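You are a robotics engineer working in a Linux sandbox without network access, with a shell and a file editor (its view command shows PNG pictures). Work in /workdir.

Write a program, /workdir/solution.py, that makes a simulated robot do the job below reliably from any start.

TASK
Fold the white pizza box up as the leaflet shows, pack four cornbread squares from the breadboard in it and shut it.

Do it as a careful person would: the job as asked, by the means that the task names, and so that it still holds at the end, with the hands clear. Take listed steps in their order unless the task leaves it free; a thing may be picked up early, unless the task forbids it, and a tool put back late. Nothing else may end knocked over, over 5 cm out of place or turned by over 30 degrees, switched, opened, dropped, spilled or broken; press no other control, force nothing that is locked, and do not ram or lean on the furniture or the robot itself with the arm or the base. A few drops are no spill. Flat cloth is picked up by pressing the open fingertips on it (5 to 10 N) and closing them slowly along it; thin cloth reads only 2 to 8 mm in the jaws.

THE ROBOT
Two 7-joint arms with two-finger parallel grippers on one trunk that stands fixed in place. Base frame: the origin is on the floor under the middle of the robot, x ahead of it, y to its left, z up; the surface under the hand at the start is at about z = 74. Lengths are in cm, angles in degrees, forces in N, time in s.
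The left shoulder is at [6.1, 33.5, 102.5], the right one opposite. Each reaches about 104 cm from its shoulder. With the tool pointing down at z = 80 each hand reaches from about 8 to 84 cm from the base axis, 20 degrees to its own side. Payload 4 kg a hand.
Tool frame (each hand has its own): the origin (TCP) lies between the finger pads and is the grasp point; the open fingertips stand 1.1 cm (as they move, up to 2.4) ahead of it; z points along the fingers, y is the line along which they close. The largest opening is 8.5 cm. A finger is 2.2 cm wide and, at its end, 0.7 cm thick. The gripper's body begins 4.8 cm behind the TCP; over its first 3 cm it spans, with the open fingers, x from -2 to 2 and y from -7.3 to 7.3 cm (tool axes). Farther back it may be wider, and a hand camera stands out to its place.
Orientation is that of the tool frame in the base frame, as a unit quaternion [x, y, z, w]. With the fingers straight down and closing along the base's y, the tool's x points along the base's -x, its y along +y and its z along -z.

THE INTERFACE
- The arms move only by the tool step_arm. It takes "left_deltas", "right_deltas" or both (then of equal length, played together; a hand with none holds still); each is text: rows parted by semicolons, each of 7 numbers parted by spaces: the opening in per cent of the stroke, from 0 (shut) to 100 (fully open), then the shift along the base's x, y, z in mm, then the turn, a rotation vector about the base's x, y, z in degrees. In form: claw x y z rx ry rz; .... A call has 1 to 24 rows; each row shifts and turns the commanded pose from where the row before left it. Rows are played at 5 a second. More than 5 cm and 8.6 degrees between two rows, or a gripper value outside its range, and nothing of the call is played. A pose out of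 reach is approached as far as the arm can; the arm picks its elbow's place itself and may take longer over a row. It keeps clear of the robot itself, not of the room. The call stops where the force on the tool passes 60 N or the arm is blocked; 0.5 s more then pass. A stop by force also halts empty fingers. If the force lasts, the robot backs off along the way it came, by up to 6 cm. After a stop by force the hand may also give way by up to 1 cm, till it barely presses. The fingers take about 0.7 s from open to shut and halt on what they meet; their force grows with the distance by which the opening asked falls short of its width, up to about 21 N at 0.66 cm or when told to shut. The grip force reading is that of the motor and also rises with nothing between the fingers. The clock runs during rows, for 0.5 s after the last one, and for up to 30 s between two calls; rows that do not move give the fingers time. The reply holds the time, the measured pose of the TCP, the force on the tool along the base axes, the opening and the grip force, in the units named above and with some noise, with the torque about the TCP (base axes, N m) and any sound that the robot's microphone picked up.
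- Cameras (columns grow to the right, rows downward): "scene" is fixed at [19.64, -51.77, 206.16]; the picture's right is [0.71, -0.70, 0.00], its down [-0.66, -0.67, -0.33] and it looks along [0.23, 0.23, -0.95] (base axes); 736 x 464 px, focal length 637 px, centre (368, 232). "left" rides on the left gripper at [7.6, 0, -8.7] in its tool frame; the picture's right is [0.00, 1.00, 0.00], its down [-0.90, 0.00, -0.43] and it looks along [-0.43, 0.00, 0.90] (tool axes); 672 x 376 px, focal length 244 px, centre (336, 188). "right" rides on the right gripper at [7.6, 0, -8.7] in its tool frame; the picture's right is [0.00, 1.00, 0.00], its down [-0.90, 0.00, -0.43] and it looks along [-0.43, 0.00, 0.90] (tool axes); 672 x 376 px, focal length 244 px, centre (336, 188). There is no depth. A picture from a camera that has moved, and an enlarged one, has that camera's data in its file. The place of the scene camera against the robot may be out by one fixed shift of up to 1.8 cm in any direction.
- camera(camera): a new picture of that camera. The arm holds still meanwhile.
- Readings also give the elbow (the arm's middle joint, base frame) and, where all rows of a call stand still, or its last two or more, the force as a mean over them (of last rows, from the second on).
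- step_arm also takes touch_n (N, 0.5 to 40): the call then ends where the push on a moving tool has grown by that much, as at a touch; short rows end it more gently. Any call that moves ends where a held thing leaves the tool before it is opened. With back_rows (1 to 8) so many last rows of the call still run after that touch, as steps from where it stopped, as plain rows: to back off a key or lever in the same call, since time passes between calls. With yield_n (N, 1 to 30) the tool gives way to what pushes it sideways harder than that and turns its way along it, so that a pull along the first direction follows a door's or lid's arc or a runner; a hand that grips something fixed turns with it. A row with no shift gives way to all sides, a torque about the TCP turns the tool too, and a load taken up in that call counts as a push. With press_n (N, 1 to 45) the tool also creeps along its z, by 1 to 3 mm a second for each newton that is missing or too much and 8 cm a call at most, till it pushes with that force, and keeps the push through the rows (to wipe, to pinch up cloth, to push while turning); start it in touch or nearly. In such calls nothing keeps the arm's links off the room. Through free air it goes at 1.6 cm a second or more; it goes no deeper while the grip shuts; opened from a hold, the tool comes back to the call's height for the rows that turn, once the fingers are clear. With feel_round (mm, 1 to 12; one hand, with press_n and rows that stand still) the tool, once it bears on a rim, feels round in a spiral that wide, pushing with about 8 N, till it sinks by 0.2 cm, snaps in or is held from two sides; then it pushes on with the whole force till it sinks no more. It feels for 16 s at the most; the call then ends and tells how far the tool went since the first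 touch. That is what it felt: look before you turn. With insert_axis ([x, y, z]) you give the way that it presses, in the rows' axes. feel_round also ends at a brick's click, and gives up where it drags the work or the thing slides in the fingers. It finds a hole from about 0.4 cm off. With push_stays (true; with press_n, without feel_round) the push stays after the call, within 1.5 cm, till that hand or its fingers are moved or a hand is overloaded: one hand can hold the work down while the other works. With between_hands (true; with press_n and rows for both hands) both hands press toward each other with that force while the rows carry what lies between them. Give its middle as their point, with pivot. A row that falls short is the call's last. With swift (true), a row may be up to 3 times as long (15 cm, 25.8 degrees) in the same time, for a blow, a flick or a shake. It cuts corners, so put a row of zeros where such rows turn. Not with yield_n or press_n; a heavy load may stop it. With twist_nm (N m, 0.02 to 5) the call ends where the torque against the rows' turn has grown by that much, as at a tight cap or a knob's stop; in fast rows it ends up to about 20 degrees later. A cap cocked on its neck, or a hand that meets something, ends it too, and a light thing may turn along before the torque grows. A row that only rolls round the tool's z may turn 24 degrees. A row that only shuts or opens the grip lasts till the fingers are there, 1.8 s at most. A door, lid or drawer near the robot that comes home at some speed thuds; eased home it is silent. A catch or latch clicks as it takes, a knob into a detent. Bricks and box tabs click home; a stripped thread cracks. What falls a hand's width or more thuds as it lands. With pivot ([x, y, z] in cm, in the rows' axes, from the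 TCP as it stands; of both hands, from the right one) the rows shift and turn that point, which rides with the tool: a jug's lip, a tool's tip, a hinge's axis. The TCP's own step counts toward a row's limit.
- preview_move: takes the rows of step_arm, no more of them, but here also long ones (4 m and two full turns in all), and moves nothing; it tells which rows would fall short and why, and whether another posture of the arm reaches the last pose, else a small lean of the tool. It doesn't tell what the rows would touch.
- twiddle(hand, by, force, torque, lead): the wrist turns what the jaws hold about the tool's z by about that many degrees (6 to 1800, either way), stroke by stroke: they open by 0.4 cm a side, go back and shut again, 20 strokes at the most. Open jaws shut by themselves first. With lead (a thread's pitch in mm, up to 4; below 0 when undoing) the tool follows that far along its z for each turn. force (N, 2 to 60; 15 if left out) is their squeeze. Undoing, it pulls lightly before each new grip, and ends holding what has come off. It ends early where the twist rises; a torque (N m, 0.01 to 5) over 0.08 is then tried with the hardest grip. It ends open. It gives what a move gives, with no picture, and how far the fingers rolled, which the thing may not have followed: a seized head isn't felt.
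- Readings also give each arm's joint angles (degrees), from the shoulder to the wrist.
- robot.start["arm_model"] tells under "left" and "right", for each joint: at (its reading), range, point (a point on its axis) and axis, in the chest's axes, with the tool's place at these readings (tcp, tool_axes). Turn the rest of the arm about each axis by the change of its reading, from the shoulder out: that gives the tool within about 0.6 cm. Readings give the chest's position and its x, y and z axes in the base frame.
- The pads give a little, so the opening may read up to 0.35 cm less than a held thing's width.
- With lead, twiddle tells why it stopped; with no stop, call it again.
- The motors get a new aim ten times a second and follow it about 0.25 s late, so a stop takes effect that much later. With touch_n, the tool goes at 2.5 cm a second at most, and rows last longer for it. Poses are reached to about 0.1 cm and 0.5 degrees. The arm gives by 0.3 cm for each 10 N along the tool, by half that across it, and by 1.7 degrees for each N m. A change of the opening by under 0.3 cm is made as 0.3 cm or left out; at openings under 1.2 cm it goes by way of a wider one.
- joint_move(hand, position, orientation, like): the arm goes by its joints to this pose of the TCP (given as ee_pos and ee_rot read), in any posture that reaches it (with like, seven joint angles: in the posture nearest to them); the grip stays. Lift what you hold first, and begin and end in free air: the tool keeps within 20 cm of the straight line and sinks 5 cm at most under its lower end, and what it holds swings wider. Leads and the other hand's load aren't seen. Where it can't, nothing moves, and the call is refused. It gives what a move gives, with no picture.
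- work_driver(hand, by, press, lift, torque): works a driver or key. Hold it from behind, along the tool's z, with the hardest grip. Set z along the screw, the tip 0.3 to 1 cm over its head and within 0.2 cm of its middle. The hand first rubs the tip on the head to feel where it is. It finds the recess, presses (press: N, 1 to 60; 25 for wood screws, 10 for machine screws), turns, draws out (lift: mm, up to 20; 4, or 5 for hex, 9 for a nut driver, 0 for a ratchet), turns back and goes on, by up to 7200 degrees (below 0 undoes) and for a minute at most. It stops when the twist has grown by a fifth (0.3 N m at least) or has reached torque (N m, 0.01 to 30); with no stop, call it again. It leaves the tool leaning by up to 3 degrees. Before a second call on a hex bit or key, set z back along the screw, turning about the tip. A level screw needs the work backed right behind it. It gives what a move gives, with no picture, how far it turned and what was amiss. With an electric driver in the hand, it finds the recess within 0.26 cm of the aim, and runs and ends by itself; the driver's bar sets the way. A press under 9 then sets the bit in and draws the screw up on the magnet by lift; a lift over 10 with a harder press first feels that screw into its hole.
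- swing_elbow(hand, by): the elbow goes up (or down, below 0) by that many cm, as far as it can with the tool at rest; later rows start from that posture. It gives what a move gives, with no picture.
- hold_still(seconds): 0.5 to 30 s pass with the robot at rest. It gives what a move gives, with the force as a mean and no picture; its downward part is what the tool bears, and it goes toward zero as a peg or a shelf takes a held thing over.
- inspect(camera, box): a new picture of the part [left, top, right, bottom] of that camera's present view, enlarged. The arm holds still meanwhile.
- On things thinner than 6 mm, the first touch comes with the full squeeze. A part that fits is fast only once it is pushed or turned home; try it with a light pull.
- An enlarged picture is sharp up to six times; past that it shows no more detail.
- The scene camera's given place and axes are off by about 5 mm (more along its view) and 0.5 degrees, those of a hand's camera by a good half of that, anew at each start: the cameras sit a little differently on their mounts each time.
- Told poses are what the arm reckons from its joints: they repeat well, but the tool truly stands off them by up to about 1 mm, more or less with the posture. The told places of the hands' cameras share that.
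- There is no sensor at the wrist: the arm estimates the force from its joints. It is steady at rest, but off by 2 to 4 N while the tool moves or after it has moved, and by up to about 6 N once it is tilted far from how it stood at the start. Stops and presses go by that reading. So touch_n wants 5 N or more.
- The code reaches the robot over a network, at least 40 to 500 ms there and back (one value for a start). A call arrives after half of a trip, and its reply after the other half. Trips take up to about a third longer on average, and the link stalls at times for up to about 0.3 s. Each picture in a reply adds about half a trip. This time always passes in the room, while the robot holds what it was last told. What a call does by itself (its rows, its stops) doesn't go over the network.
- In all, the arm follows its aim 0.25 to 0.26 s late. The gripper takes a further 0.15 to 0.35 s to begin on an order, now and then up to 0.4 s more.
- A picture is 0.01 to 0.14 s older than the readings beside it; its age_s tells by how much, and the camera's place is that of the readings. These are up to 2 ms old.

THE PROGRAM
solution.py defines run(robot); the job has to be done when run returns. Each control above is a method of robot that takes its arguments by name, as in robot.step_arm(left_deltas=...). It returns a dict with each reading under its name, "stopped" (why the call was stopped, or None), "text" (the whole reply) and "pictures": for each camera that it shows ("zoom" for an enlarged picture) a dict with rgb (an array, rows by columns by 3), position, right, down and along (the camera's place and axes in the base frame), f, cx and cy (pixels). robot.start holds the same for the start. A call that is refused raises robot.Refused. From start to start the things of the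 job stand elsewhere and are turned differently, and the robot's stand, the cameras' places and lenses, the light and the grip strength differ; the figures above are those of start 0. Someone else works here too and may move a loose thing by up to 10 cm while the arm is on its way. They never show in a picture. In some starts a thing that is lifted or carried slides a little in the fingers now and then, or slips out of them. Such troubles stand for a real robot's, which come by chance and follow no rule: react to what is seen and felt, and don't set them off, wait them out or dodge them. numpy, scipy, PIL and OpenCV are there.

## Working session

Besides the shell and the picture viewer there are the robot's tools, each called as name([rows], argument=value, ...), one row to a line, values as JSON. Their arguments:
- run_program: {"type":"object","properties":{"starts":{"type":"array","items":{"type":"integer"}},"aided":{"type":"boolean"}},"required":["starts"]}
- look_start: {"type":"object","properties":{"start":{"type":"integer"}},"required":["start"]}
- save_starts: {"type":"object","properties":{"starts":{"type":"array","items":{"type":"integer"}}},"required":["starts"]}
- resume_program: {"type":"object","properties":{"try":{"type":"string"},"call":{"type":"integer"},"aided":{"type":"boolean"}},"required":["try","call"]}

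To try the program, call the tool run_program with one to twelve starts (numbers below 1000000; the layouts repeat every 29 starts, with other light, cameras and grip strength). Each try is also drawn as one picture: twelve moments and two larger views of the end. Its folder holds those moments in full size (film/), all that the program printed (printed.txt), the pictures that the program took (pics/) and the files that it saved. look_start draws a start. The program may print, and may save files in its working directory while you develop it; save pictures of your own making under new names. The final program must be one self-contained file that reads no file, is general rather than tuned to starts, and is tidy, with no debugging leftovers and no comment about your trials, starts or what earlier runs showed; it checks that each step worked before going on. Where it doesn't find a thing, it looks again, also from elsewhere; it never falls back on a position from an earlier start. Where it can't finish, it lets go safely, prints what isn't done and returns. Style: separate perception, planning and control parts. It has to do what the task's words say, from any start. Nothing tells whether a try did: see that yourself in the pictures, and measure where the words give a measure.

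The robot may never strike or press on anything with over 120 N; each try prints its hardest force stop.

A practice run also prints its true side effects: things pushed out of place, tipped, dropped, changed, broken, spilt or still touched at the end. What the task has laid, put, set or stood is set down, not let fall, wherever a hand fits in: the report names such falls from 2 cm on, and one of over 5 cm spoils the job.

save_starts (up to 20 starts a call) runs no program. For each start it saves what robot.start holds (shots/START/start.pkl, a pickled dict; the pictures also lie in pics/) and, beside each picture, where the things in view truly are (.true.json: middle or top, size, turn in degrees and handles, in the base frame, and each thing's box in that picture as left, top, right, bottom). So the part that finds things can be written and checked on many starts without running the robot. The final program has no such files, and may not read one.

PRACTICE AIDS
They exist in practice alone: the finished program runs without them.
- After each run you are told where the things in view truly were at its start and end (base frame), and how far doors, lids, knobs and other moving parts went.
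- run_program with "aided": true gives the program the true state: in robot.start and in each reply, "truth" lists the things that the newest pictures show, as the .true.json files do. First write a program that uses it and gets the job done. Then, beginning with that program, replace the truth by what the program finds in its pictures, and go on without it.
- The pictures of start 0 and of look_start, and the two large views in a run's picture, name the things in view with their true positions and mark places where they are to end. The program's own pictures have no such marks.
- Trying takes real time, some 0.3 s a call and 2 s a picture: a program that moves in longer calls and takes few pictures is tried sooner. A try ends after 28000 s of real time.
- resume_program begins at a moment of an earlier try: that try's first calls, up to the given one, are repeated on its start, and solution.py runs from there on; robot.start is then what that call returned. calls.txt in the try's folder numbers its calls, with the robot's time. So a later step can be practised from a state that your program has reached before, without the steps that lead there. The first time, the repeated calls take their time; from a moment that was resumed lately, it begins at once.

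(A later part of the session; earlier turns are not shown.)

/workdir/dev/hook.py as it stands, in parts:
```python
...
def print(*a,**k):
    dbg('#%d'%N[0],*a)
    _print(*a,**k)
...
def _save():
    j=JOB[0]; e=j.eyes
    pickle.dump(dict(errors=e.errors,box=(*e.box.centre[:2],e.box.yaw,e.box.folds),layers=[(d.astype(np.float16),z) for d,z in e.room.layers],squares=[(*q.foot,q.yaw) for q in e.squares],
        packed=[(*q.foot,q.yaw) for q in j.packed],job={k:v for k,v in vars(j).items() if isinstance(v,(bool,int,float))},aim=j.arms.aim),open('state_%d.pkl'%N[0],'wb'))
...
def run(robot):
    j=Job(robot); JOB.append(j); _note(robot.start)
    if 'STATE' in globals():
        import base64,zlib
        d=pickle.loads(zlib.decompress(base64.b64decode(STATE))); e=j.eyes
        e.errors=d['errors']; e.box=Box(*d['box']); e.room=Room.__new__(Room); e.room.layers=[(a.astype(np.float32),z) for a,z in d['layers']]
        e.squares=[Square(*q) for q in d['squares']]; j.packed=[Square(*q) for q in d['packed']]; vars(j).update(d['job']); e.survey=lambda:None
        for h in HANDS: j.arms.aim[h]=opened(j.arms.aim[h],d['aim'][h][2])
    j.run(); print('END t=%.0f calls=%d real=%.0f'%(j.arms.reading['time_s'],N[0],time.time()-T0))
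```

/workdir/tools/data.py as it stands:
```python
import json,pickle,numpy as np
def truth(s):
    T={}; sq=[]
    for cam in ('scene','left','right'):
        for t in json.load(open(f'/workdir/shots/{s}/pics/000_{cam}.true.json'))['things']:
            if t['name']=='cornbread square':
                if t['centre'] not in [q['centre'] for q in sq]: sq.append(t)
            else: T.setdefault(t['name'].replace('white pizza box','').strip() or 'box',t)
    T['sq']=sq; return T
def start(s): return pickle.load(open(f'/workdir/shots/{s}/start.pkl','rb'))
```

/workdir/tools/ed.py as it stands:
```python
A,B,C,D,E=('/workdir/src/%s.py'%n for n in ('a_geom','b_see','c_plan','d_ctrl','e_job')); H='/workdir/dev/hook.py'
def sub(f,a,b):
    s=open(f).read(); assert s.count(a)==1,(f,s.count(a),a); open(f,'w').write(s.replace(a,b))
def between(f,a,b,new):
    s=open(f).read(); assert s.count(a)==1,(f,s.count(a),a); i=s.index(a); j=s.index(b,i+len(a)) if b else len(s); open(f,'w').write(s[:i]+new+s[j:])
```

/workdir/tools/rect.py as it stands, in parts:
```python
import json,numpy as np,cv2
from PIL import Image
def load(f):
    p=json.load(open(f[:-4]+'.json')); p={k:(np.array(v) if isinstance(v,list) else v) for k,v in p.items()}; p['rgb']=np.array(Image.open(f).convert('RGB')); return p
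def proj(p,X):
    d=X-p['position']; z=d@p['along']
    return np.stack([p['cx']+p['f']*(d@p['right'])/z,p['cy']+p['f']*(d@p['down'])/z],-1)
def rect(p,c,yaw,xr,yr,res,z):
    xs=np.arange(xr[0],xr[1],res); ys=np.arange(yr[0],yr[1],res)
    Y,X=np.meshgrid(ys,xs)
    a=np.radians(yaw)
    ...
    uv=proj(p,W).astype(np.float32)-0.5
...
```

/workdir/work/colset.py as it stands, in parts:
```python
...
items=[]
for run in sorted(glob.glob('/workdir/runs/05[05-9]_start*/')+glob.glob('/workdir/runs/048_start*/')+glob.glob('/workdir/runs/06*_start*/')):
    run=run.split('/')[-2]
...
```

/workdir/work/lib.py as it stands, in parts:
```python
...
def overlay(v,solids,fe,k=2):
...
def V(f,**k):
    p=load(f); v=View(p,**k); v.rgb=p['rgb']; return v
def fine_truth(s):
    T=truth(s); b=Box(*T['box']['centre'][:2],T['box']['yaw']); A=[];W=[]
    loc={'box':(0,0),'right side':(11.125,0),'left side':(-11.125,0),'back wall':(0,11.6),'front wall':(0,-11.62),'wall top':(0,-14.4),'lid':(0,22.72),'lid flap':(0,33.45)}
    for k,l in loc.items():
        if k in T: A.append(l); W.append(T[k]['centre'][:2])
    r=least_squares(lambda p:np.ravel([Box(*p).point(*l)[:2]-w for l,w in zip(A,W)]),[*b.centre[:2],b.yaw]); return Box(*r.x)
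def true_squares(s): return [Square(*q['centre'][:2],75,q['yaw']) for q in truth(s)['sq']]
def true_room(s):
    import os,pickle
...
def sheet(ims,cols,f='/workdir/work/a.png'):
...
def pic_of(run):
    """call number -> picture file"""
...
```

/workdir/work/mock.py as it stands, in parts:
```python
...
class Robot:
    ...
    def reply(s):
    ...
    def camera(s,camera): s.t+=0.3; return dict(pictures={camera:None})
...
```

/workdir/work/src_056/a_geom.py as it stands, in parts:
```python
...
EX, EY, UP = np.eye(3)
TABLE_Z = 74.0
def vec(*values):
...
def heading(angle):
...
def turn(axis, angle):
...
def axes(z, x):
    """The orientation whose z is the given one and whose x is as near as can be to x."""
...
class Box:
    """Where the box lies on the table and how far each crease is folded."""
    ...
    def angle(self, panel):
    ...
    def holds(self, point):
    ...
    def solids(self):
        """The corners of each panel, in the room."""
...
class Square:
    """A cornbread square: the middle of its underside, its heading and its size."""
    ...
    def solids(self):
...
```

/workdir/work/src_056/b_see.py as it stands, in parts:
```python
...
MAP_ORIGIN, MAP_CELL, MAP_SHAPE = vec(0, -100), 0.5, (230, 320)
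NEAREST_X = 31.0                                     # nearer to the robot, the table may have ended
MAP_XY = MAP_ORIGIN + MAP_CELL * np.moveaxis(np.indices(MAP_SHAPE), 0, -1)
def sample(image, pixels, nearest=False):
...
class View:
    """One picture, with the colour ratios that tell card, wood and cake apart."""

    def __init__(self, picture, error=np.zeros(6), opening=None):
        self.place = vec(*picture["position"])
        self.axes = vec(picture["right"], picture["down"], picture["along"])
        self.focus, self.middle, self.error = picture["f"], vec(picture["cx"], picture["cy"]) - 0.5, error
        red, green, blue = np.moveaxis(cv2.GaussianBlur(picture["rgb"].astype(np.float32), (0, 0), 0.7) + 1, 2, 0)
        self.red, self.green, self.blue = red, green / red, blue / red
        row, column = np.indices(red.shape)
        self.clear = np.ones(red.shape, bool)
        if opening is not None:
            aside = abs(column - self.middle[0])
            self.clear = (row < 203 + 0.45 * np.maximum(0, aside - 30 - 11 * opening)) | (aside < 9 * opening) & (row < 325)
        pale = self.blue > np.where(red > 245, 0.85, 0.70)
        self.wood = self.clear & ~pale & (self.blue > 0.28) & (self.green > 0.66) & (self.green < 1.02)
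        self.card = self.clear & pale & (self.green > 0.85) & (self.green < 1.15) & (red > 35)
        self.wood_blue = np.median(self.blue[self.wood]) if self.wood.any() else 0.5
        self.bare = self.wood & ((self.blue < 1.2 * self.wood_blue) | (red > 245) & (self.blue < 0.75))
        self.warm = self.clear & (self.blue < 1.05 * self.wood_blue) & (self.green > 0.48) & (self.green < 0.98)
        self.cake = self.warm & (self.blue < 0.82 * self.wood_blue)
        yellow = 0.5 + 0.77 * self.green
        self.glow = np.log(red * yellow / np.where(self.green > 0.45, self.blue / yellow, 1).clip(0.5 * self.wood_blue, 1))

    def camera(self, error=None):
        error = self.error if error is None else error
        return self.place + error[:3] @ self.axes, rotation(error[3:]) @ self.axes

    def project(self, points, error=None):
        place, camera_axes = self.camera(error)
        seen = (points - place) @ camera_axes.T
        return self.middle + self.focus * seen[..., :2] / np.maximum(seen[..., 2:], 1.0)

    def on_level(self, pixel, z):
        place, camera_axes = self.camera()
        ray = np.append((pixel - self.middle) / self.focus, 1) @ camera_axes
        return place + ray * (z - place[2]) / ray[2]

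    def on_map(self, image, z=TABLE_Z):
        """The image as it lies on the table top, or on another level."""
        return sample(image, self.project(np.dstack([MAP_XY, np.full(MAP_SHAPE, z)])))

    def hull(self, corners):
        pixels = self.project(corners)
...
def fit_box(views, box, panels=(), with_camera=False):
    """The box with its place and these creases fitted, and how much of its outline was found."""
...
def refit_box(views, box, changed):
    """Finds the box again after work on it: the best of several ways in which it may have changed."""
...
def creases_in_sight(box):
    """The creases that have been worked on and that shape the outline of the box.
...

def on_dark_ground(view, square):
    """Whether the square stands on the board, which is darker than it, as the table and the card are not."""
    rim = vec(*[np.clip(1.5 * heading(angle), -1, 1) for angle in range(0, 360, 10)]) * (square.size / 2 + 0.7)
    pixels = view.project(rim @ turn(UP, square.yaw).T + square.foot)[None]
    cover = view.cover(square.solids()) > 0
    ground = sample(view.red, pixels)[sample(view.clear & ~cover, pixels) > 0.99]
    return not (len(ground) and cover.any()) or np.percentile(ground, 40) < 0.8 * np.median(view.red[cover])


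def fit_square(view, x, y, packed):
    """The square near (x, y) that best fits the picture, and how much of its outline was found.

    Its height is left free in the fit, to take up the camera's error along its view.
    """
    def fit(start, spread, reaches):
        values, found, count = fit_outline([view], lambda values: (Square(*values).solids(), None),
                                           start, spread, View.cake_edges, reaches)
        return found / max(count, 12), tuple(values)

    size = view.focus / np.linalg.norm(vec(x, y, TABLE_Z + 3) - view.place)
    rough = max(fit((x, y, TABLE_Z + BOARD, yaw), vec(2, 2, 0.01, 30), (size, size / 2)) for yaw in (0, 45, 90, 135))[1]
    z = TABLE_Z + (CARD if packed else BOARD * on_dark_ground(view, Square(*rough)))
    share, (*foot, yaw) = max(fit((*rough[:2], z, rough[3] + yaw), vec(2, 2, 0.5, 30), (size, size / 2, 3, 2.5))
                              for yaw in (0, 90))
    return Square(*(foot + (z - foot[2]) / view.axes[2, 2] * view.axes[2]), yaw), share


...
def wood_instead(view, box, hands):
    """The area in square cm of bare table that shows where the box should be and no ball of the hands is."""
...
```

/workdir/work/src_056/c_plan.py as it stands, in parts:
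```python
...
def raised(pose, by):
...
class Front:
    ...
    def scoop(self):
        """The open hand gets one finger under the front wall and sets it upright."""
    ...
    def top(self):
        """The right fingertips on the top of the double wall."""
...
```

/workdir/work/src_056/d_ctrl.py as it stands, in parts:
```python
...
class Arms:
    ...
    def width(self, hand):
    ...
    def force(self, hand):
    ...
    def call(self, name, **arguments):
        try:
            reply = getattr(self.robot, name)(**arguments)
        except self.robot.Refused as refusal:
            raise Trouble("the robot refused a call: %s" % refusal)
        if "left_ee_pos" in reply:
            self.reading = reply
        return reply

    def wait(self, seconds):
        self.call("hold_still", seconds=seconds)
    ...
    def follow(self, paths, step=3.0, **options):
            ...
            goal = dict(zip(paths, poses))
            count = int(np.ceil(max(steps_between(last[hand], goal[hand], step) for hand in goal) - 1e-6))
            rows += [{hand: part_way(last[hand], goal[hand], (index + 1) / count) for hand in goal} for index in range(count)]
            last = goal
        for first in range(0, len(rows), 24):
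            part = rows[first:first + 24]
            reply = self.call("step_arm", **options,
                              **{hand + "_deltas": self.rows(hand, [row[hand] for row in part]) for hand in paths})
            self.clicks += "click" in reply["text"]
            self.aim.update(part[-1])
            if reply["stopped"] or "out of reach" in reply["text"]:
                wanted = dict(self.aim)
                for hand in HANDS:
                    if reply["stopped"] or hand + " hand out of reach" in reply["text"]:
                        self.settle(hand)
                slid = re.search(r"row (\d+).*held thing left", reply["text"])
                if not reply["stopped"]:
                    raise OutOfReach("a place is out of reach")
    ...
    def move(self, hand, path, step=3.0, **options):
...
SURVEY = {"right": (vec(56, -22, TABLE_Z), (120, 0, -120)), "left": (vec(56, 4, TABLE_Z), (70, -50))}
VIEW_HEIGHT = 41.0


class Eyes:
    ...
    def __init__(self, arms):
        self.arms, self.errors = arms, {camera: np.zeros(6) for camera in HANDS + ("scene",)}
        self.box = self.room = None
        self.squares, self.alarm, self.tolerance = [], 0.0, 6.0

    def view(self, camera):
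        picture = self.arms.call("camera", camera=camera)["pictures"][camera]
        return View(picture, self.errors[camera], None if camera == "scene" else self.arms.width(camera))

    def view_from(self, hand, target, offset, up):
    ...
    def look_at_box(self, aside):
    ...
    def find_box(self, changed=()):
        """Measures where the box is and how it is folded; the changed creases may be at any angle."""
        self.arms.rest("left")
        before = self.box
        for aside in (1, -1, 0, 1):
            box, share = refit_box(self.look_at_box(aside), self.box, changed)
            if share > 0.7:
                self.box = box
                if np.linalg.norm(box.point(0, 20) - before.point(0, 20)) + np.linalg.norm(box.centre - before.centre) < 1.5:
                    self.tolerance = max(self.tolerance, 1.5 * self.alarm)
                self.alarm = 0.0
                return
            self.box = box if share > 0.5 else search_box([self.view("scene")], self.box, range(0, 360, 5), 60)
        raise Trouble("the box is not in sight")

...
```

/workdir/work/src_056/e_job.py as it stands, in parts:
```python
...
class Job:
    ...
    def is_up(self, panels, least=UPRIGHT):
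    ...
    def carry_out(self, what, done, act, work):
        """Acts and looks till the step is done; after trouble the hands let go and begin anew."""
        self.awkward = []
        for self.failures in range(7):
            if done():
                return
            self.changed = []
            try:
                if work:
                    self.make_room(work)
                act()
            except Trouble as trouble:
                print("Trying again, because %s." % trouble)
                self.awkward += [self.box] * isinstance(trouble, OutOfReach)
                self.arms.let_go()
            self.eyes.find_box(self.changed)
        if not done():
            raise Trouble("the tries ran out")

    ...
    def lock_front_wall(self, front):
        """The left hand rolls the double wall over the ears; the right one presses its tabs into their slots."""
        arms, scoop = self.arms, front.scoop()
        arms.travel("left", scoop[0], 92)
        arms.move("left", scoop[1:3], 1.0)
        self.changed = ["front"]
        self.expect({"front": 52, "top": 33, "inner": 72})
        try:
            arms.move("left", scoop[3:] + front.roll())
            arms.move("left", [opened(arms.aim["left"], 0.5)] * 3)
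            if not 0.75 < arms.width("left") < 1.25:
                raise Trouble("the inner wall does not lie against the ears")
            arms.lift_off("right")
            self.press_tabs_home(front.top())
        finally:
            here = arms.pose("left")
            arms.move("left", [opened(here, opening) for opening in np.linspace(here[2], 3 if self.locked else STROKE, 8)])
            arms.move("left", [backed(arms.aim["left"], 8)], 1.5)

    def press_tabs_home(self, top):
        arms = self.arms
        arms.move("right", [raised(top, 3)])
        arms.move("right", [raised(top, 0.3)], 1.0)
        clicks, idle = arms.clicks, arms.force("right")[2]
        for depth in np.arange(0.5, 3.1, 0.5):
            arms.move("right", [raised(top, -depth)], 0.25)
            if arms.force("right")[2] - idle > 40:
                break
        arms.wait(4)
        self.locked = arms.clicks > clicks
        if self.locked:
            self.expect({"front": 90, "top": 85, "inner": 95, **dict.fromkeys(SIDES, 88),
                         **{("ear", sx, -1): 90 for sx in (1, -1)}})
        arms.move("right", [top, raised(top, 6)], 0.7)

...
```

```bash
cd /workdir && sed -i "s/+glob.glob('\/workdir\/runs\/048_start\*\/')//" work/colset.py && python3 work/colset.py && python3 work/t28.py; sed -n '64,68p;88,90p' runs/056_start56/log.txt | cut -c1-60
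```

```text
516
50 29 wb 0.55 g 0.78 card [0.79 0.83 0.86] wood [0.49 0.58] sat22% [0.62 0.7 ] | wb 0.51 g 0.78 card [0.47 0.81 0.86] wood [0.77 0.92] sat0% -
50 31 wb 0.51 g 0.80 card [0.84 0.85 0.88] wood [0.52 0.64] sat0% - | wb 0.55 g 0.81 card [0.8  0.83 0.86] wood [0.56 0.92] sat0% -
50 32 wb 0.57 g 0.86 card [0.94 0.96 1.01] wood [0.59 0.66] sat0% - | wb 0.53 g 0.79 card [0.78 0.83 0.86] wood [0.51 0.94] sat10% [0.55 0.96]
50 37 wb 0.46 g 0.75 card [0.77 0.79 0.84] wood [0.46 0.54] sat1% [0.5  0.51] | wb 0.48 g 0.77 card [0.75 0.82 0.86] wood [0.5  0.92] sat3% [0.56 0.95]
50 44 wb 0.48 g 0.79 card [0.75 0.81 0.87] wood [0.46 0.52] sat4% [0.51 0.53] | wb 0.56 g 0.85 card [0.56 0.91 0.95] wood [0.5  0.87] sat0% -
50 45 wb 0.50 g 0.77 card [0.78 0.83 0.87] wood [0.5  0.57] sat6% [0.6 0.6] | wb 0.58 g 0.85 card [0.92 0.98 1.01] wood [0.61 0.71] sat0% -
50 46 wb 0.50 g 0.81 card [0.76 0.84 0.88] wood [0.49 0.61] sat0% - | wb 0.50 g 0.77 card [0.71 0.8  0.85] wood [0.46 0.89] sat3% [0.46 0.47]
50 53 wb 0.54 g 0.79 card [0.75 0.8  0.85] wood [0.49 0.62] sat0% - | wb 0.52 g 0.76 card [0.79 0.83 0.85] wood [0.47 0.91] sat32% [0.55 0.92]
55 31 wb 0.54 g 0.82 card [0.83 0.85 0.87] wood [0.52 0.61] sat0% - | wb 0.54 g 0.80 card [0.8  0.82 0.84] wood [0.51 0.92] sat0% -
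55 33 wb 0.46 g 0.77 card [0.71 0.78 0.83] wood [0.45 0.5 ] sat0% - | wb 0.48 g 0.76 card [0.71 0.81 0.85] wood [0.49 0.94] sat0% -
55 35 wb 0.48 g 0.73 card [0.72 0.78 0.82] wood [0.44 0.52] sat19% [0.55 0.59] | wb 0.50 g 0.76 card [0.76 0.82 0.85] wood [0.5  0.93] sat20% [0.55 0.62]
55 36 wb 0.45 g 0.75 card [0.77 0.81 0.83] wood [0.43 0.48] sat18% [0.47 0.5 ] | wb 0.44 g 0.76 card [0.76 0.83 0.86] wood [0.45 0.91] sat17% [0.49 0.53]
55 37 wb 0.46 g 0.75 card [0.77 0.8  0.83] wood [0.46 0.55] sat0% - | wb 0.48 g 0.76 card [0.76 0.82 0.86] wood [0.5  0.93] sat1% -
55 38 wb 0.55 g 0.82 card [0.76 0.83 0.91] wood [0.55 0.64] sat0% - | wb 0.54 g 0.78 card [0.78 0.85 0.89] wood [0.52 0.95] sat2% [0.58 0.59]
55 39 wb 0.46 g 0.77 card [0.74 0.79 0.82] wood [0.46 0.5 ] sat0% - | wb 0.48 g 0.79 card [0.73 0.83 0.85] wood [0.5  0.91] sat0% -
55 40 wb 0.49 g 0.77 card [0.74 0.77 0.82] wood [0.47 0.55] sat0% - | wb 0.51 g 0.78 card [0.68 0.77 0.81] wood [0.47 0.94] sat0% -
55 41 wb 0.51 g 0.79 card [0.8  0.82 0.86] wood [0.51 0.59] sat0% - | wb 0.50 g 0.78 card [0.81 0.84 0.88] wood [0.54 0.94] sat0% -
55 46 wb 0.50 g 0.81 card [0.75 0.83 0.88] wood [0.49 0.62] sat0% - | wb 0.50 g 0.77 card [0.74 0.81 0.85] wood [0.47 0.89] sat3% [0.46 0.47]
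55 57 wb 0.54 g 0.82 card [0.8  0.85 0.91] wood [0.52 0.66] sat0% - | wb 0.51 g 0.75 card [0.72 0.84 0.88] wood [0.48 0.86] sat31% [0.56 0.68]
56 41 wb 0.51 g 0.79 card [0.8  0.82 0.87] wood [0.51 0.6 ] sat0% - | wb 0.50 g 0.78 card [0.81 0.84 0.88] wood [0.54 0.95] sat0% -
56 42 wb 0.55 g 0.80 card [0.79 0.87 0.91] wood [0.53 0.59] sat5% [0.6  0.61] | wb 0.50 g 0.80 card [0.78 0.85 0.89] wood [0.46 0.91] sat0% -
56 43 wb 0.55 g 0.83 card [0.91 0.94 0.99] wood [0.56 0.62] sat0% - | wb 0.57 g 0.81 card [0.85 0.91 0.93] wood [0.53 0.74] sat7% [0.59 0.59]
56 47 wb 0.46 g 0.77 card [0.8  0.83 0.87] wood [0.47 0.52] sat30% [0.54 0.63] | wb 0.43 g 0.73 card [0.7  0.76 0.83] wood [0.46 0.88] sat47% [0.55 0.86]
56 48 wb 0.55 g 0.83 card [0.85 0.9  0.95] wood [0.55 0.62] sat0% - | wb 0.59 g 0.86 card [0.93 0.98 1.05] wood [0.62 0.68] sat0% -
56 49 wb 0.53 g 0.81 card [0.75 0.84 0.88] wood [0.5  0.61] sat0% - | wb 0.51 g 0.78 card [0.81 0.86 0.89] wood [0.51 0.95] sat20% [0.58 0.63]
56 51 wb 0.47 g 0.75 card [0.81 0.85 0.88] wood [0.47 0.53] sat27% [0.49 0.58] | wb 0.52 g 0.76 card [0.69 0.74 0.79] wood [0.43 0.84] sat35% [0.45 0.8 ]
56 52 wb 0.51 g 0.79 card [0.73 0.8  0.84] wood [0.5  0.56] sat4% [0.57 0.58] | wb 0.51 g 0.80 card [0.79 0.83 0.86] wood [0.51 0.56] sat0% -
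56 54 wb 0.50 g 0.77 card [0.76 0.81 0.84] wood [0.46 0.53] sat26% [0.55 0.63] | wb 0.53 g 0.76 card [0.74 0.78 0.81] wood [0.48 0.9 ] sat19% [0.53 0.63]
56 55 wb 0.55 g 0.83 card [0.85 0.88 0.94] wood [0.54 0.61] sat0% - | wb 0.52 g 0.79 card [0.79 0.85 0.89] wood [0.53 0.96] sat1% [0.96 0.96]
56 56 wb 0.54 g 0.74 card [0.69 0.74 0.78] wood [0.41 0.57] sat41% [0.62 0.73] | wb 0.59 g 0.79 card [0.64 0.73 0.77] wood [0.41 0.82] sat29% [0.58 0.93]
#49 t=126 hold_down/travel L e(0,0,0) F(0,2,1) w0.00/23 R e(
#50 pic scene hold_down/confirm
   wood 3.3
#51 pic left hold_down/confirm
   wood 56.2
   wood 0.0
#66 pic left hold_down/confirm
   wood 14.7
```

```bash
cd /workdir && cat > work/t29.py <<'EOF'
exec(open('/workdir/work/lib.py').read())
for run in ('056_start56','056_start48','055_start57','050_start32','056_start47','055_start35','056_start51'):
    P=pic_of(run); out=[]
    for cam in ('right','left','scene'):
        r=[]
        for c in [c for c in sorted(P) if P[c].endswith(cam+'.png')]:
            v=V(P[c],opening=None if cam=='scene' else 0)
            g=vec(*[(x,y,74) for x in np.arange(33,80,1.) for y in np.arange(-60,40,1.)]); px=v.project(g)[None]; ahead=(g-v.place)@v.axes[2]>2
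            w=(sample(v.wood,px)[0]>0.99)&ahead; b=sample(v.blue,px)[0]
            if w.sum()>100: r.append(np.median(b[w]))
        out.append('%s first %s pct %s'%(cam,np.round(r[:2],2),np.percentile(r,(0,10,50,90,100)).round(2)))
    print(run,*out,sep='\n   ')
EOF
python3 work/t29.py
```

```text
056_start56
   right first [0.44 0.4 ] pct [0.38 0.39 0.4  0.42 0.49]
   left first [0.44 0.43] pct [0.42 0.43 0.44 0.5  0.54]
   scene first [0.4  0.41] pct [0.4  0.4  0.4  0.41 0.41]
056_start48
   right first [0.54 0.52] pct [0.49 0.49 0.54 0.58 0.58]
   left first [0.58 0.56] pct [0.54 0.54 0.55 0.62 0.65]
   scene first [0.59 0.57] pct [0.57 0.57 0.59 0.59 0.59]
055_start57
   right first [0.46 0.48] pct [0.41 0.46 0.47 0.48 0.52]
   left first [0.48 0.44] pct [0.4  0.42 0.45 0.47 0.53]
   scene first [0.48 0.48] pct [0.46 0.46 0.47 0.48 0.49]
050_start32
   right first [0.59 0.58] pct [0.5  0.53 0.55 0.59 0.61]
   left first [0.47 0.44] pct [0.44 0.45 0.47 0.55 0.56]
   scene first [0.49 0.48] pct [0.47 0.48 0.48 0.48 0.49]
056_start47
   right first [0.48 0.43] pct [0.4  0.4  0.42 0.45 0.48]
   left first [0.42 0.4 ] pct [0.4  0.4  0.42 0.53 0.59]
   scene first [0.45 0.46] pct [0.4  0.41 0.41 0.45 0.46]
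055_start35
   right first [0.47 0.45] pct [0.4  0.41 0.44 0.47 0.48]
   left first [0.47 0.43] pct [0.42 0.43 0.46 0.51 0.56]
   scene first [0.47 0.46] pct [0.45 0.45 0.46 0.47 0.47]
056_start51
   right first [0.47 0.46] pct [0.43 0.45 0.45 0.46 0.51]
   left first [0.45 0.43] pct [0.41 0.43 0.44 0.48 0.55]
   scene first [0.43 0.42] pct [0.41 0.42 0.42 0.42 0.43]
```

```bash
cd /workdir && cat > work/coltest.py <<'EOF'
exec(open('/workdir/work/lib.py').read())
items=pickle.load(open('/workdir/work/colset.pkl','rb')); R=[]; seen=set()
for it in items:
    B=Box(*it['box']); key=(it['run'][4:],len(B.folds),round(B.angle('back')/30))
    if key in seen or len(B.folds) in (0,): continue
    seen.add(key)
    if len(seen)%2!=int(sys.argv[1]): continue
    vs=[V(f,error=it['errors']['right'],opening=0) for f in it['right']]
    b,sh=fit_box(vs,B,creases_in_sight(B))
    area=wood_instead(V(it['scene'],error=it['errors']['scene']),B,np.zeros((0,4))) if it['scene'] else 0
    R.append((it['run'],it['call'],sh,area,np.linalg.norm(b.centre-B.centre),b.angle('back')))
pickle.dump(R,open(f'/workdir/work/col{sys.argv[2]}{sys.argv[1]}.pkl','wb'))
EOF
cat > work/colrep.py <<'EOF'
import pickle,sys,numpy as np
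R=sum((pickle.load(open(f'/workdir/work/col{sys.argv[1]}{i}.pkl','rb')) for i in (0,1)),[])
sh=np.array([r[2] for r in R]); print(len(R),'share',np.percentile(sh,(0,1,5,25,50)).round(2))
print([(r[0][1:3]+r[0][9:],r[1],round(r[2],2)) for r in sorted(R,key=lambda r:r[2])[:8]])
print([(r[0][1:3]+r[0][9:],r[1],round(float(r[3]),1)) for r in sorted(R,key=lambda r:-r[3])[:12]])
print([(r[0][1:3]+r[0][9:],r[1],round(float(r[4]),1)) for r in sorted(R,key=lambda r:-r[4])[:6]])
EOF
time (python3 work/coltest.py 0 a & python3 work/coltest.py 1 a; wait); python3 work/colrep.py a
```

```text
209 share [0.76 0.81 0.85 0.93 0.96]
[('5656', 459, 0.76), ('5032', 45, 0.78), ('5533', 387, 0.81), ('5535', 353, 0.82), ('5541', 47, 0.84), ('5656', 47, 0.84), ('5053', 90, 0.84), ('5536', 45, 0.84)]
[('5647', 61, 55.3), ('5656', 47, 7.3), ('5029', 363, 6.5), ('5029', 45, 3.8), ('5046', 275, 2.9), ('5656', 371, 2.1), ('5551', 46, 1.2), ('5551', 234, 1.2), ('5650', 230, 1.2), ('5029', 90, 0.0), ('5029', 278, 0.0), ('5029', 336, 0.0)]
[('5648', 354, 0.0), ('5539', 355, 0.0), ('5652', 339, 0.0), ('5540', 510, 0.0), ('5642', 326, 0.0), ('5541', 641, 0.0)]
real	0m36.909s
user	1m11.283s
sys	0m0.483s
```

```bash
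cd /workdir && python3 - <<'EOF'
import sys; sys.path.insert(0,'tools')
from ed import *
s=open(B).read()
a=s.index('    """One picture, with the colour ratios'); b=s.index('    def camera(self')
s=s[:a]+'''    """One picture, with the colour ratios that tell card, wood and cake apart."""

    def __init__(self, picture, error=np.zeros(6), opening=None, cast=None):
        self.place = vec(*picture["position"])
        self.axes = vec(picture["right"], picture["down"], picture["along"])
        self.focus, self.middle, self.error = picture["f"], vec(picture["cx"], picture["cy"]) - 0.5, error
        colours = cv2.GaussianBlur(picture["rgb"].astype(np.float32), (0, 0), 0.7) + 1
        self.red, ratios = colours[..., 0], colours[..., 1:] / colours[..., :1]
        self.clear = self.clear_of_fingers(opening)
        self.cast = self.colour_cast(ratios) if cast is None else cast
        green, self.blue = np.moveaxis(ratios / self.cast, 2, 0)
        glaring = self.red > 245
        pale = np.where(glaring, np.maximum(self.blue, ratios[..., 1]) > 0.85, self.blue > 0.69)
        self.card = self.clear & pale & (green > 0.84) & (green < 1.15) & (self.red > 35)
        self.wood = self.clear & ~pale & (self.blue > 0.28) & (green > 0.66) & (green < 1.08)
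        self.bare = self.wood & (self.blue < np.where(glaring, 0.75, 0.59))
        self.warm = self.clear & (self.blue < 0.5) & (green > 0.48) & (green < 0.98)
        self.cake = self.warm & (self.blue < 0.39)
        yellow = 0.5 + 0.77 * green
        self.glow = np.log(self.red * yellow / np.where(green > 0.45, self.blue / yellow, 1).clip(0.24, 1))

    def clear_of_fingers(self, opening):
        row, column = np.indices(self.red.shape)
        if opening is None:
            return row >= 0
        aside = abs(column - self.middle[0])
        return (row < 203 + 0.45 * np.maximum(0, aside - 30 - 11 * opening)) | (aside < 9 * opening) & (row < 325)

    def colour_cast(self, ratios):
        """How the camera tints the table."""
        seen = self.on_map(ratios * self.clear[..., None])[(abs(MAP_XY - (57, -10)) < (24, 50)).all(axis=2)]
        wooden = seen[(abs(seen - WOOD) < (0.14, 0.2)).all(axis=1)]
        return np.median(wooden, axis=0) / WOOD if len(wooden) else np.ones(2)

'''+s[b:]
s=s.replace('''NEAREST_X = 31.0 ''','''WOOD = vec(0.78, 0.47)                               # the table's green and blue over its red, once colours are balanced
NEAREST_X = 31.0 ''')
open(B,'w').write(s)
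sub(D,'''        return View(picture, self.errors[camera], None if camera == "scene" else self.arms.width(camera))
''','''        view = View(picture, self.errors[camera], None if camera == "scene" else self.arms.width(camera), self.casts.get(camera))
        self.casts[camera] = view.cast
        return view
''')
sub(D,'''        self.box = self.room = None
''','''        self.casts, self.box, self.room = {}, None, None
''')
sub('/workdir/work/lib.py','''    p=load(f); v=View(p,**k); v.rgb=p['rgb']; return v
''','''    p=load(f)
    if '/runs/' in f and 'cast' not in k:
        run=f.split('/runs/')[1].split('/')[0]; cam=f[:-4].split('_')[-1]
        if (run,cam) not in _CAST:
            P=pic_of(run); _CAST[run,cam]=View(load(P[min(c for c in P if P[c].endswith(cam+'.png'))]),opening=None if cam=='scene' else 0).cast
        k['cast']=_CAST[run,cam]
    v=View(p,**k); v.rgb=p['rgb']; return v
_CAST={}
''')
sub(H,"errors=e.errors,","errors=e.errors,casts=e.casts,")
sub(H,"e.errors=d['errors'];","e.errors=d['errors']; e.casts=d.get('casts',{});")
EOF
grep -n "wood_blue\|view.green\|\.green" src/*.py work/mock.py; time (python3 work/coltest.py 0 b & python3 work/coltest.py 1 b; wait); python3 work/colrep.py b; python3 work/sqset.py;  (python3 work/sqtest.py again,packed > work/o1.txt & python3 work/sqtest.py loose > work/o2.txt; wait); cat work/o1.txt work/o2.txt
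```

```text
209 share [0.77 0.84 0.87 0.94 0.96]
[('5538', 354, 0.77), ('5656', 459, 0.83), ('5053', 90, 0.84), ('5053', 270, 0.84), ('5053', 314, 0.85), ('5535', 353, 0.85), ('5029', 363, 0.86), ('5541', 47, 0.86)]
[('5029', 363, 11.6), ('5029', 45, 4.0), ('5029', 336, 3.6), ('5650', 230, 1.2), ('5029', 90, 0.0), ('5029', 278, 0.0), ('5029', 473, 0.0), ('5031', 89, 0.0), ('5031', 279, 0.0), ('5031', 338, 0.0), ('5032', 45, 0.0), ('5032', 222, 0.0)]
[('5648', 354, 0.0), ('5053', 401, 0.0), ('5044', 105, 0.0), ('5044', 383, 0.0), ('5656', 185, 0.0), ('5044', 250, 0.0)]
391 {'again': 95, 'loose': 138, 'packed': 158}
  off 056_start48 399 [ 0.5 -0.5  0.  89.1] part
  off 056_start51 445 [ 0.4 -0.1  1.  -0.6] full
again n 104 miss 0 false 0 rms [0.13 0.16 0.1 ] yaw med 0.3 36s
  MISS 050_start46 386 (42.6, -16.8, 96.2, 68)
  FALSE 050_start46 386 [ 38.9 -13.6  74.3]
  MISS 050_start46 408 (42.6, -16.8, 96.0, 68)
  FALSE 050_start46 408 [ 38.7 -14.   74.3]
packed n 287 miss 2 false 2 rms [0.14 0.13 0.  ] yaw med 0.6 53s
  MISS 050_start46 410 (57.6, 3.8, 79.5, 63)
  MISS 050_start46 410 (57.0, 5.3, 76.5, 85)
  off 050_start46 426 [-0.6  1.2 -3.  22.9] full
  off 050_start46 464 [ 0.4 -0.6 -3.   0.8] full
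  off 050_start46 464 [0.3 0.5 1.  2.2] part
  MISS 050_start46 464 (56.2, 4.3, 76.5, 78)
  MISS 056_start51 379 (60.5, -9.1, 75.5, 41)
  MISS 056_start51 399 (60.5, -9.1, 75.5, 41)
  MISS 056_start51 419 (60.5, -9.1, 75.5, 41)
  MISS 056_start51 441 (60.5, -9.1, 75.5, 41)
loose n 336 miss 7 false 0 rms [0.13 0.15 0.23] yaw med 0.4 63s
real	0m46.190s
user	1m29.467s
sys	0m0.590s
```

```bash
cd /workdir && tools/lg 056_start51 '360-366' x | cut -c1-200; tools/lg 056_start51 '440-452' x | cut -c1-220; cat > work/t27.py <<'EOF'
exec(open('/workdir/work/lib.py').read())
items={(i['run'],i['call']):i for i in pickle.load(open('/workdir/work/colset.pkl','rb'))}
ims=[]
it=items['055_start38',354]; B=Box(*it['box']); v=V(it['right'][0],error=it['errors']['right'],opening=0)
ims+=[overlay(v,B.solids(),View.card_edges,1),np.dstack([v.card*255,v.wood*160,v.bare*255]).astype(np.uint8)]
it=items['050_start29',363]; B=Box(*it['box']); v=V(it['scene'],error=it['errors']['scene'])
ims+=[overlay(v,B.solids(),View.card_edges,1)[-376:,:672],np.dstack([v.card*255,v.wood*160,v.bare*255]).astype(np.uint8)[-376:,:672]]
P=pic_of('056_start51'); ims+=[load(P[441])['rgb'],load(P[445])['rgb']]
sheet(ims,2)
EOF
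python3 work/t27.py
```

```text
#360 t=880 transfer/take L e(-0.1,0.1,0.1) F(-2,0,2) w4.85/0 | (46.6 -22.8 181)
#361 t=882 transfer/take L e(-0.1,0,0.1) F(-2,0,2) w4.40/9 | (46.6 -22.8 181) SQ[(76.2,24.1,76.5,90,0),(76.4,16.3,76.5,94,0)]
#362 t=883 transfer/take L e(-0.1,0,0.1) F(-2,0,2) w4.40/8 | (46.6 -22.8 181)
#363 t=884 transfer/carry L e(0,0,0.1) F(0,0,1) w4.40/8 | (46.6 -22.8 181) SQ[(76.4,16.2,81.7,94,0)]
#364 t=889 carry/travel L e(0,0,0) F(0,1,3) w4.12/0 | (46.6 -22.8 181) SQ[(60.5,-9.1,75.5,41,0)] stopped in row 22 (left hand): the held thing left the tool
#365 t=890 carry/travel L e(0,0,0) F(-1,1,3) w4.12/0 | (46.6 -22.8 181)
#366 t=893 carry/travel L e(0,0,0) F(-2,0,1) w4.12/0 | (46.6 -22.8 181)
#366 Trying again, because the square slipped out.
#440 t=1046 view_from/travel L e(0,0,0) F(1,1,2) w0.00/28 | (46.6 -22.8 181)
   squares [] true [(60.5, -9.1, 75.5, 41), (50.0, -26.2, 75.8, 0), (43.2, -26.1, 75.8, 1), (49.9, -19.7, 75.8, 0)]
#442 t=1048 view_from/travel L e(0,0,0) F(-1,-1,2) w0.00/28 | (46.6 -22.8 181)
   squares [(60.4, -8.8, 75.0, 41)] true [(60.5, -9.1, 75.5, 41), (50.0, -26.2, 75.8, 0), (43.2, -26.1, 75.8, 1), (49.9, -19.7, 75.8, 0)]
#444 t=1051 transfer/travel L e(0,0,0) F(-2,2,2) w6.12/0 | (46.6 -22.8 181)
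   squares [(60.9, -9.2, 75.0, 40)] true [(60.5, -9.1, 75.5, 41), (50.0, -26.2, 75.8, 0), (43.2, -26.1, 75.8, 1), (49.9, -19.7, 75.8, 0)]
#446 t=1053 take/travel L e(0,0,0) F(0,-1,0) w6.12/0 | (46.6 -22.8 181)
#447 t=1056 take/lower L e(0,0,-0.1) F(0,0,2) w6.12/0 | (46.6 -22.8 181)
#448 t=1058 transfer/take L e(0,0,0) F(0,0,2) w4.80/0 | (46.6 -22.8 181) SQ[(60.5,-9.0,75.5,41,0)]
#449 t=1060 transfer/take L e(0,0,0) F(0,0,2) w4.80/0 | (46.6 -22.8 181)
#450 t=1062 transfer/take L e(0,0,0) F(0,0,3) w4.45/7 | (46.6 -22.8 181) SQ[(60.6,-9.0,75.5,40,0)]
#451 t=1063 transfer/take L e(0,0,0) F(0,0,3) w4.45/8 | (46.6 -22.8 181)
#452 t=1064 transfer/carry L e(0.1,0,0) F(-3,-1,0) w4.45/7 | (46.6 -22.8 181) SQ[(60.7,-9.0,80.7,40,0)]
```

View /workdir/work/a.png

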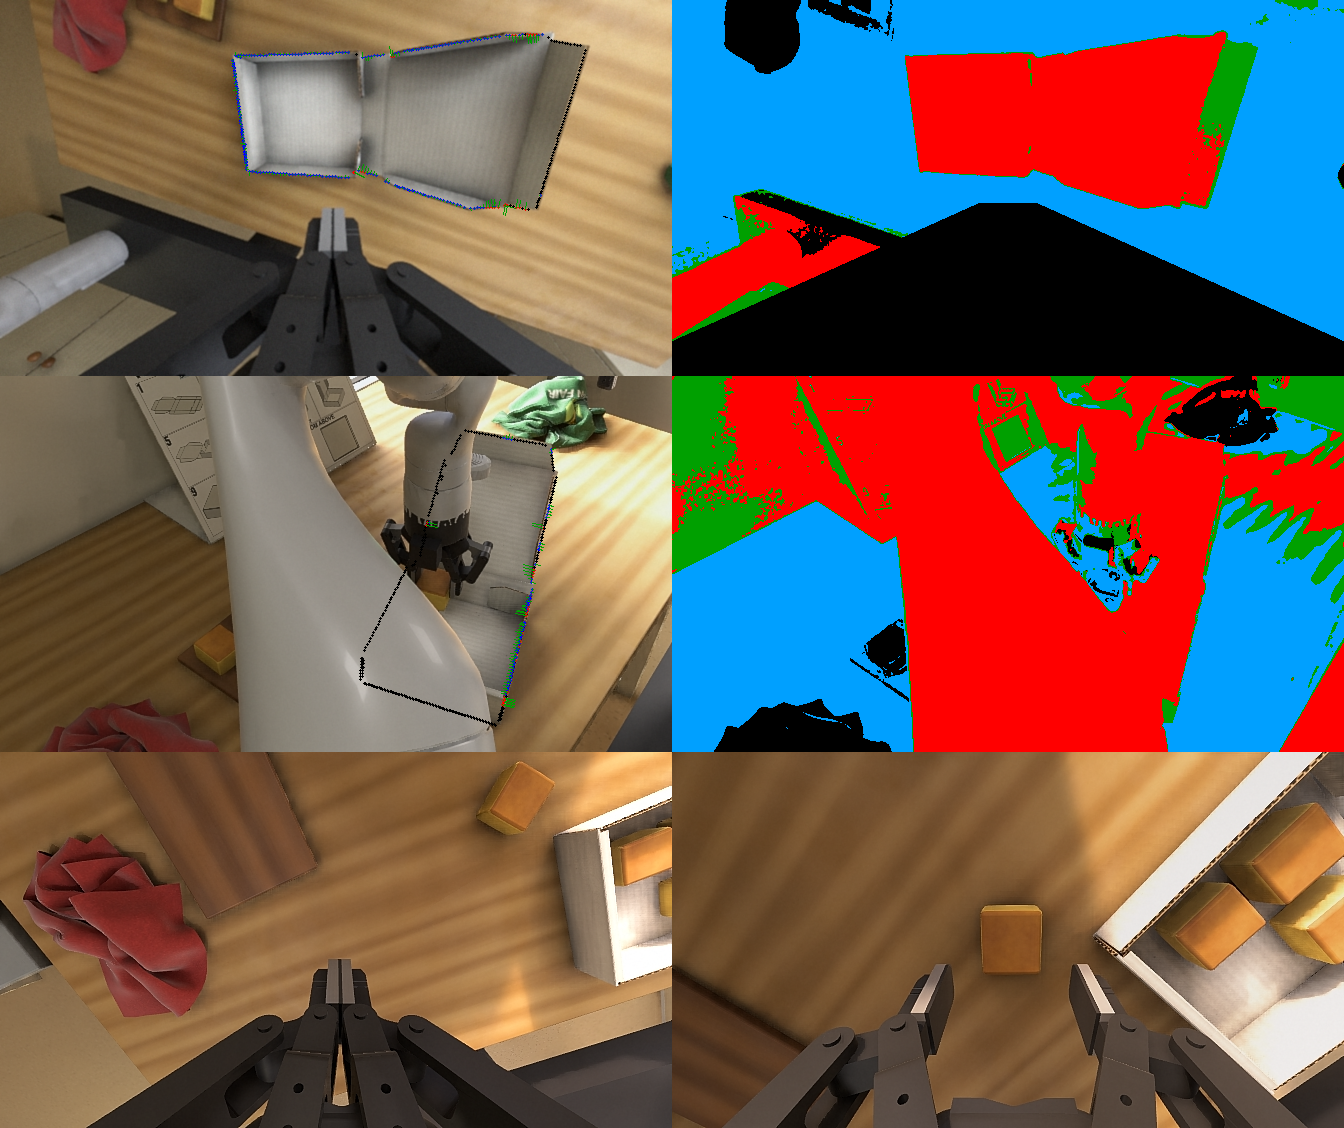

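```bash
cd /workdir && cat > work/t30.py <<'EOF'
exec(open('/workdir/work/lib.py').read())
items=[i for i in pickle.load(open('/workdir/work/sqset.pkl','rb')) if i['kind']!='packed']
on,off,real=[],[],[]
for it in items:
    v=V(it['f'],opening=6.1*(it['kind']=='again'),error=it['err']); B=Box(*it['box'])
    c=cv2.GaussianBlur(v.rgb.astype(np.float32),(0,0),1.5)+1; green=c[...,1]/c[...,0]/v.cast[0]; blue=c[...,2]/c[...,0]/v.cast[1]
    def stat(square):
        rim = vec(*[np.clip(1.5 * heading(angle), -1, 1) for angle in range(0, 360, 10)]) * (square.size / 2 + 0.7)
        pixels = v.project(rim @ turn(UP, square.yaw).T + square.foot)[None]
        cover = v.cover(square.solids()) > 0; ok=sample(v.clear & ~cover, pixels) > 0.99
        if ok.sum()<8 or not cover.any(): return None
        g,b=sample(green,pixels)[ok],sample(blue,pixels)[ok]
        return np.percentile(g,40),np.percentile(g-0.5*b,40),np.percentile(sample(v.red,pixels)[ok],40)/np.median(v.red[cover])
    T=[t for t in it['true'] if not B.holds(vec(*t[:3]))]
    for t in T:
        s=stat(Square(t[0],t[1],t[2]-1.5,t[3]))
        if s and t[2]==76.5: on.append(s)
        elif s and t[2]==75.5: real.append((it['run'],it['call'],np.round(s,2)))
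    for x,y in ((50,5),(48,15),(75,-12),(80,-5)):
        if all(np.hypot(t[0]-x,t[1]-y)>13 for t in T) and np.hypot(*(B.centre[:2]-(x,y)))>19 and T:
            q=Square(x,y,74,0); cov=v.cover(q.solids())>0
            if cov.sum()>300 and v.wood[cov].mean()>0.6:
                s=stat(q)
                if s: off.append(s)
for n,a in (('board',on),('table',off)): print(n,len(a),'\n',np.percentile(a,(0,1,5,50,95,99,100),axis=0).T.round(2))
print(*real,sep='\n')
it=[i for i in items if (i['run'],i['call'])==('056_start51',441)][0]; v=V(it['f'],opening=0,error=it['err']); t=(60.5,-9.1)
level = TABLE_Z + 2.5
seen, glow, cake = (v.on_map(image, level) for image in (v.clear, v.glow * v.clear, v.cake))
radius = np.linalg.norm(np.indices((21, 21)) - 10, axis=0) * MAP_CELL
def mean(image, where):
    kernel = where.astype(np.float32) / where.sum()
    return cv2.filter2D(image, -1, kernel) / np.maximum(cv2.filter2D(seen, -1, kernel), 1e-3)
disc, ring = radius < 2.1, (radius > 3.4) & (radius < 4.6)
i,j=np.round((vec(*t)-MAP_ORIGIN)/MAP_CELL).astype(int); s,sh=fit_square(v,*t,False)
print('cake %.2f contrast %.2f'%(mean(cake,disc)[i-1:i+2,j-1:j+2].max(),(mean(glow,disc)-mean(glow,ring))[i-1:i+2,j-1:j+2].max()),s.foot,sh)
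EOF
python3 work/t30.py
```

```text
board 544 
 [[0.61 0.63 0.66 0.7  0.73 0.75 0.83]
 [0.45 0.45 0.46 0.47 0.49 0.49 0.51]
 [0.32 0.37 0.42 0.51 0.59 0.98 2.43]]
table 129 
 [[0.73 0.74 0.75 0.77 0.79 0.8  0.83]
 [0.49 0.51 0.53 0.54 0.56 0.56 0.56]
 [0.59 0.66 0.85 0.99 1.08 1.11 1.18]]
('050_start46', 426, array([0.75, 0.55, 0.8 ], dtype=float32))
('050_start46', 464, array([0.74, 0.54, 0.76], dtype=float32))
('056_start51', 379, array([0.75, 0.54, 0.66], dtype=float32))
('056_start51', 399, array([0.76, 0.54, 0.67], dtype=float32))
('056_start51', 401, array([0.76, 0.53, 0.78], dtype=float32))
('056_start51', 419, array([0.75, 0.54, 0.67], dtype=float32))
('056_start51', 421, array([0.75, 0.54, 0.85], dtype=float32))
('056_start51', 439, array([0.75, 0.54, 0.68], dtype=float32))
('056_start51', 441, array([0.74, 0.54, 0.66], dtype=float32))
('056_start51', 445, array([0.74, 0.53, 0.73], dtype=float32))
cake 1.00 contrast 0.49 [60.42310744 -8.1566047  75.        ] 0.49230769230769234
```

```bash
cd /workdir && python3 - <<'EOF'
import sys; sys.path.insert(0,'tools')
from ed import *
s=open(B).read()
a=s.index('def on_dark_ground'); b=s.index('def fit_square')
s=s[:a]+'''def on_board(view, square):
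    """Whether the square stands on the board, whose wood is redder than the table's."""
    rim = vec(*[np.clip(1.5 * heading(angle), -1, 1) for angle in range(0, 360, 10)]) * (square.size / 2 + 0.7)
    pixels = view.project(rim @ turn(UP, square.yaw).T + square.foot)[None]
    ground = sample(view.reddish, pixels)[sample(view.clear & (view.cover(square.solids()) == 0), pixels) > 0.99]
    return not len(ground) or ground.mean() > 0.4


'''+s[b:]
s=s.replace('on_dark_ground','on_board').replace('''        yellow = 0.5''','''        self.reddish = green - self.blue / 2 < 0.512
        yellow = 0.5''')
open(B,'w').write(s)
EOF
(python3 work/sqtest.py again > work/o1.txt & python3 work/sqtest.py loose > work/o2.txt; wait); cat work/o1.txt work/o2.txt
```

```text
  off 056_start48 399 [ 0.5 -0.5  0.  89.1] part
again n 104 miss 0 false 0 rms [0.13 0.16 0.  ] yaw med 0.3 29s
  MISS 050_start46 410 (57.6, 3.8, 79.5, 63)
  MISS 050_start46 410 (57.0, 5.3, 76.5, 85)
  off 050_start46 426 [-0.6  1.2 -3.  22.9] full
  off 050_start46 464 [ 0.4 -0.6 -3.   0.8] full
  MISS 050_start46 464 (56.2, 4.3, 76.5, 78)
loose n 336 miss 3 false 0 rms [0.13 0.15 0.23] yaw med 0.4 52s
```

```bash
cd /workdir && python3 - <<'EOF'
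import sys; sys.path.insert(0,'tools')
from ed import *
sub(D,'''            self.reading = reply
        return reply
''','''            self.reading = reply
        self.clicks += reply["text"].count("click")
        return reply
''')
sub(D,'''            self.clicks += "click" in reply["text"]
''','')
sub(D,'''        for aside in (1, -1, 0, 1):
            box, share = refit_box(self.look_at_box(aside), self.box, changed)
            if share > 0.7:
''','''        for aside, enough in ((1, 0.7), (-1, 0.7), (0, 0.63), (1, 0.56)):
            box, share = refit_box(self.look_at_box(aside), self.box, changed)
            if share > enough:
''')
sub(D,"self.squares, self.alarm, self.tolerance = [], 0.0, 6.0","self.squares, self.alarm, self.tolerance = [], 0.0, STRAY_WOOD")
sub(D,"VIEW_HEIGHT = 41.0\n","VIEW_HEIGHT = 41.0\nSTRAY_WOOD = 6.0             # square cm of table that may seem to show where the box is\n")
sub(E,'''        self.awkward = []
        for self.failures''','''        self.awkward, self.eyes.tolerance = [], STRAY_WOOD
        for self.failures''')
sub(E,'''        arms, scoop = self.arms, front.scoop()
''','''        arms, scoop, stood = self.arms, front.scoop(), self.is_up(["front"])
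''')
sub(E,"self.press_tabs_home(front.top())","self.press_tabs_home(front.top(), stood)")
sub(E,'''    def press_tabs_home(self, top):
        arms = self.arms
''','''    def press_tabs_home(self, top, stood):
        """Both tabs have to click, unless the wall already stood by itself."""
        arms = self.arms
''')
sub(E,'''        clicks, idle = arms.clicks, arms.force("right")[2]
        for depth in np.arange(0.5, 3.1, 0.5):
            arms.move("right", [raised(top, -depth)], 0.25)
            if arms.force("right")[2] - idle > 40:
                break
        arms.wait(4)
        self.locked = arms.clicks > clicks
''','''        idle = arms.force("right")[2]
        for depth in (0.5, 1.0, *np.arange(1.5, 3.1, 0.25)):
            arms.move("right", [raised(top, -depth)], 0.25)
            if arms.force("right")[2] - idle > (39 if arms.clicks >= 2 else 47):
                break
        arms.wait(4)
        self.locked = arms.clicks >= 2 or stood
''')
EOF
grep -h -i "click" runs/056_start4[12]/calls.txt | cut -c1-200 | head; grep -ho "heard: .*" runs/05[056]_start*/log.txt | sort | uniq -c
cat > work/t31.py <<'EOF'
exec(open('/workdir/work/lib.py').read())
import re
for run in sorted(glob.glob('/workdir/runs/05[056]_start*/'))[int(sys.argv[1])::2]:
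    run=run.split('/')[-2]; P=pic_of(run); L=open(f'/workdir/runs/{run}/log.txt').read(); out=[]
    sts=sorted(int(f.split('_')[-1][:-4]) for f in glob.glob(f'/workdir/runs/{run}/state_*.pkl'))
    for m in re.finditer(r'#(\d+) pic (left|right) (\S+/confirm)\n   wood (\S+)',L):
        c=int(m[1]); d=pickle.load(open(f'/workdir/runs/{run}/state_{max(k for k in sts if k<c)}.pkl','rb'))
        v=V(P[c],error=d['errors'][m[2]],opening=3 if 'room' in m[3] else 0); a=wood_instead(v,Box(*d['box']),np.zeros((0,4)))
        if a>2.5 or float(m[4])>2.5: out.append('%d %s %s->%.1f;'%(c,m[2][0],m[4],a))
    if out: print(run,*out)
EOF
(python3 work/t31.py 0 > work/o1.txt & python3 work/t31.py 1 > work/o2.txt; wait); cat work/o1.txt work/o2.txt
```

```text
     32 heard: click, click
      1 heard: thud
050_start44 20 l 70.2->0.0; 36 l 81.2->0.0;
056_start56 51 l 56.2->57.0; 66 l 14.7->14.7;
```

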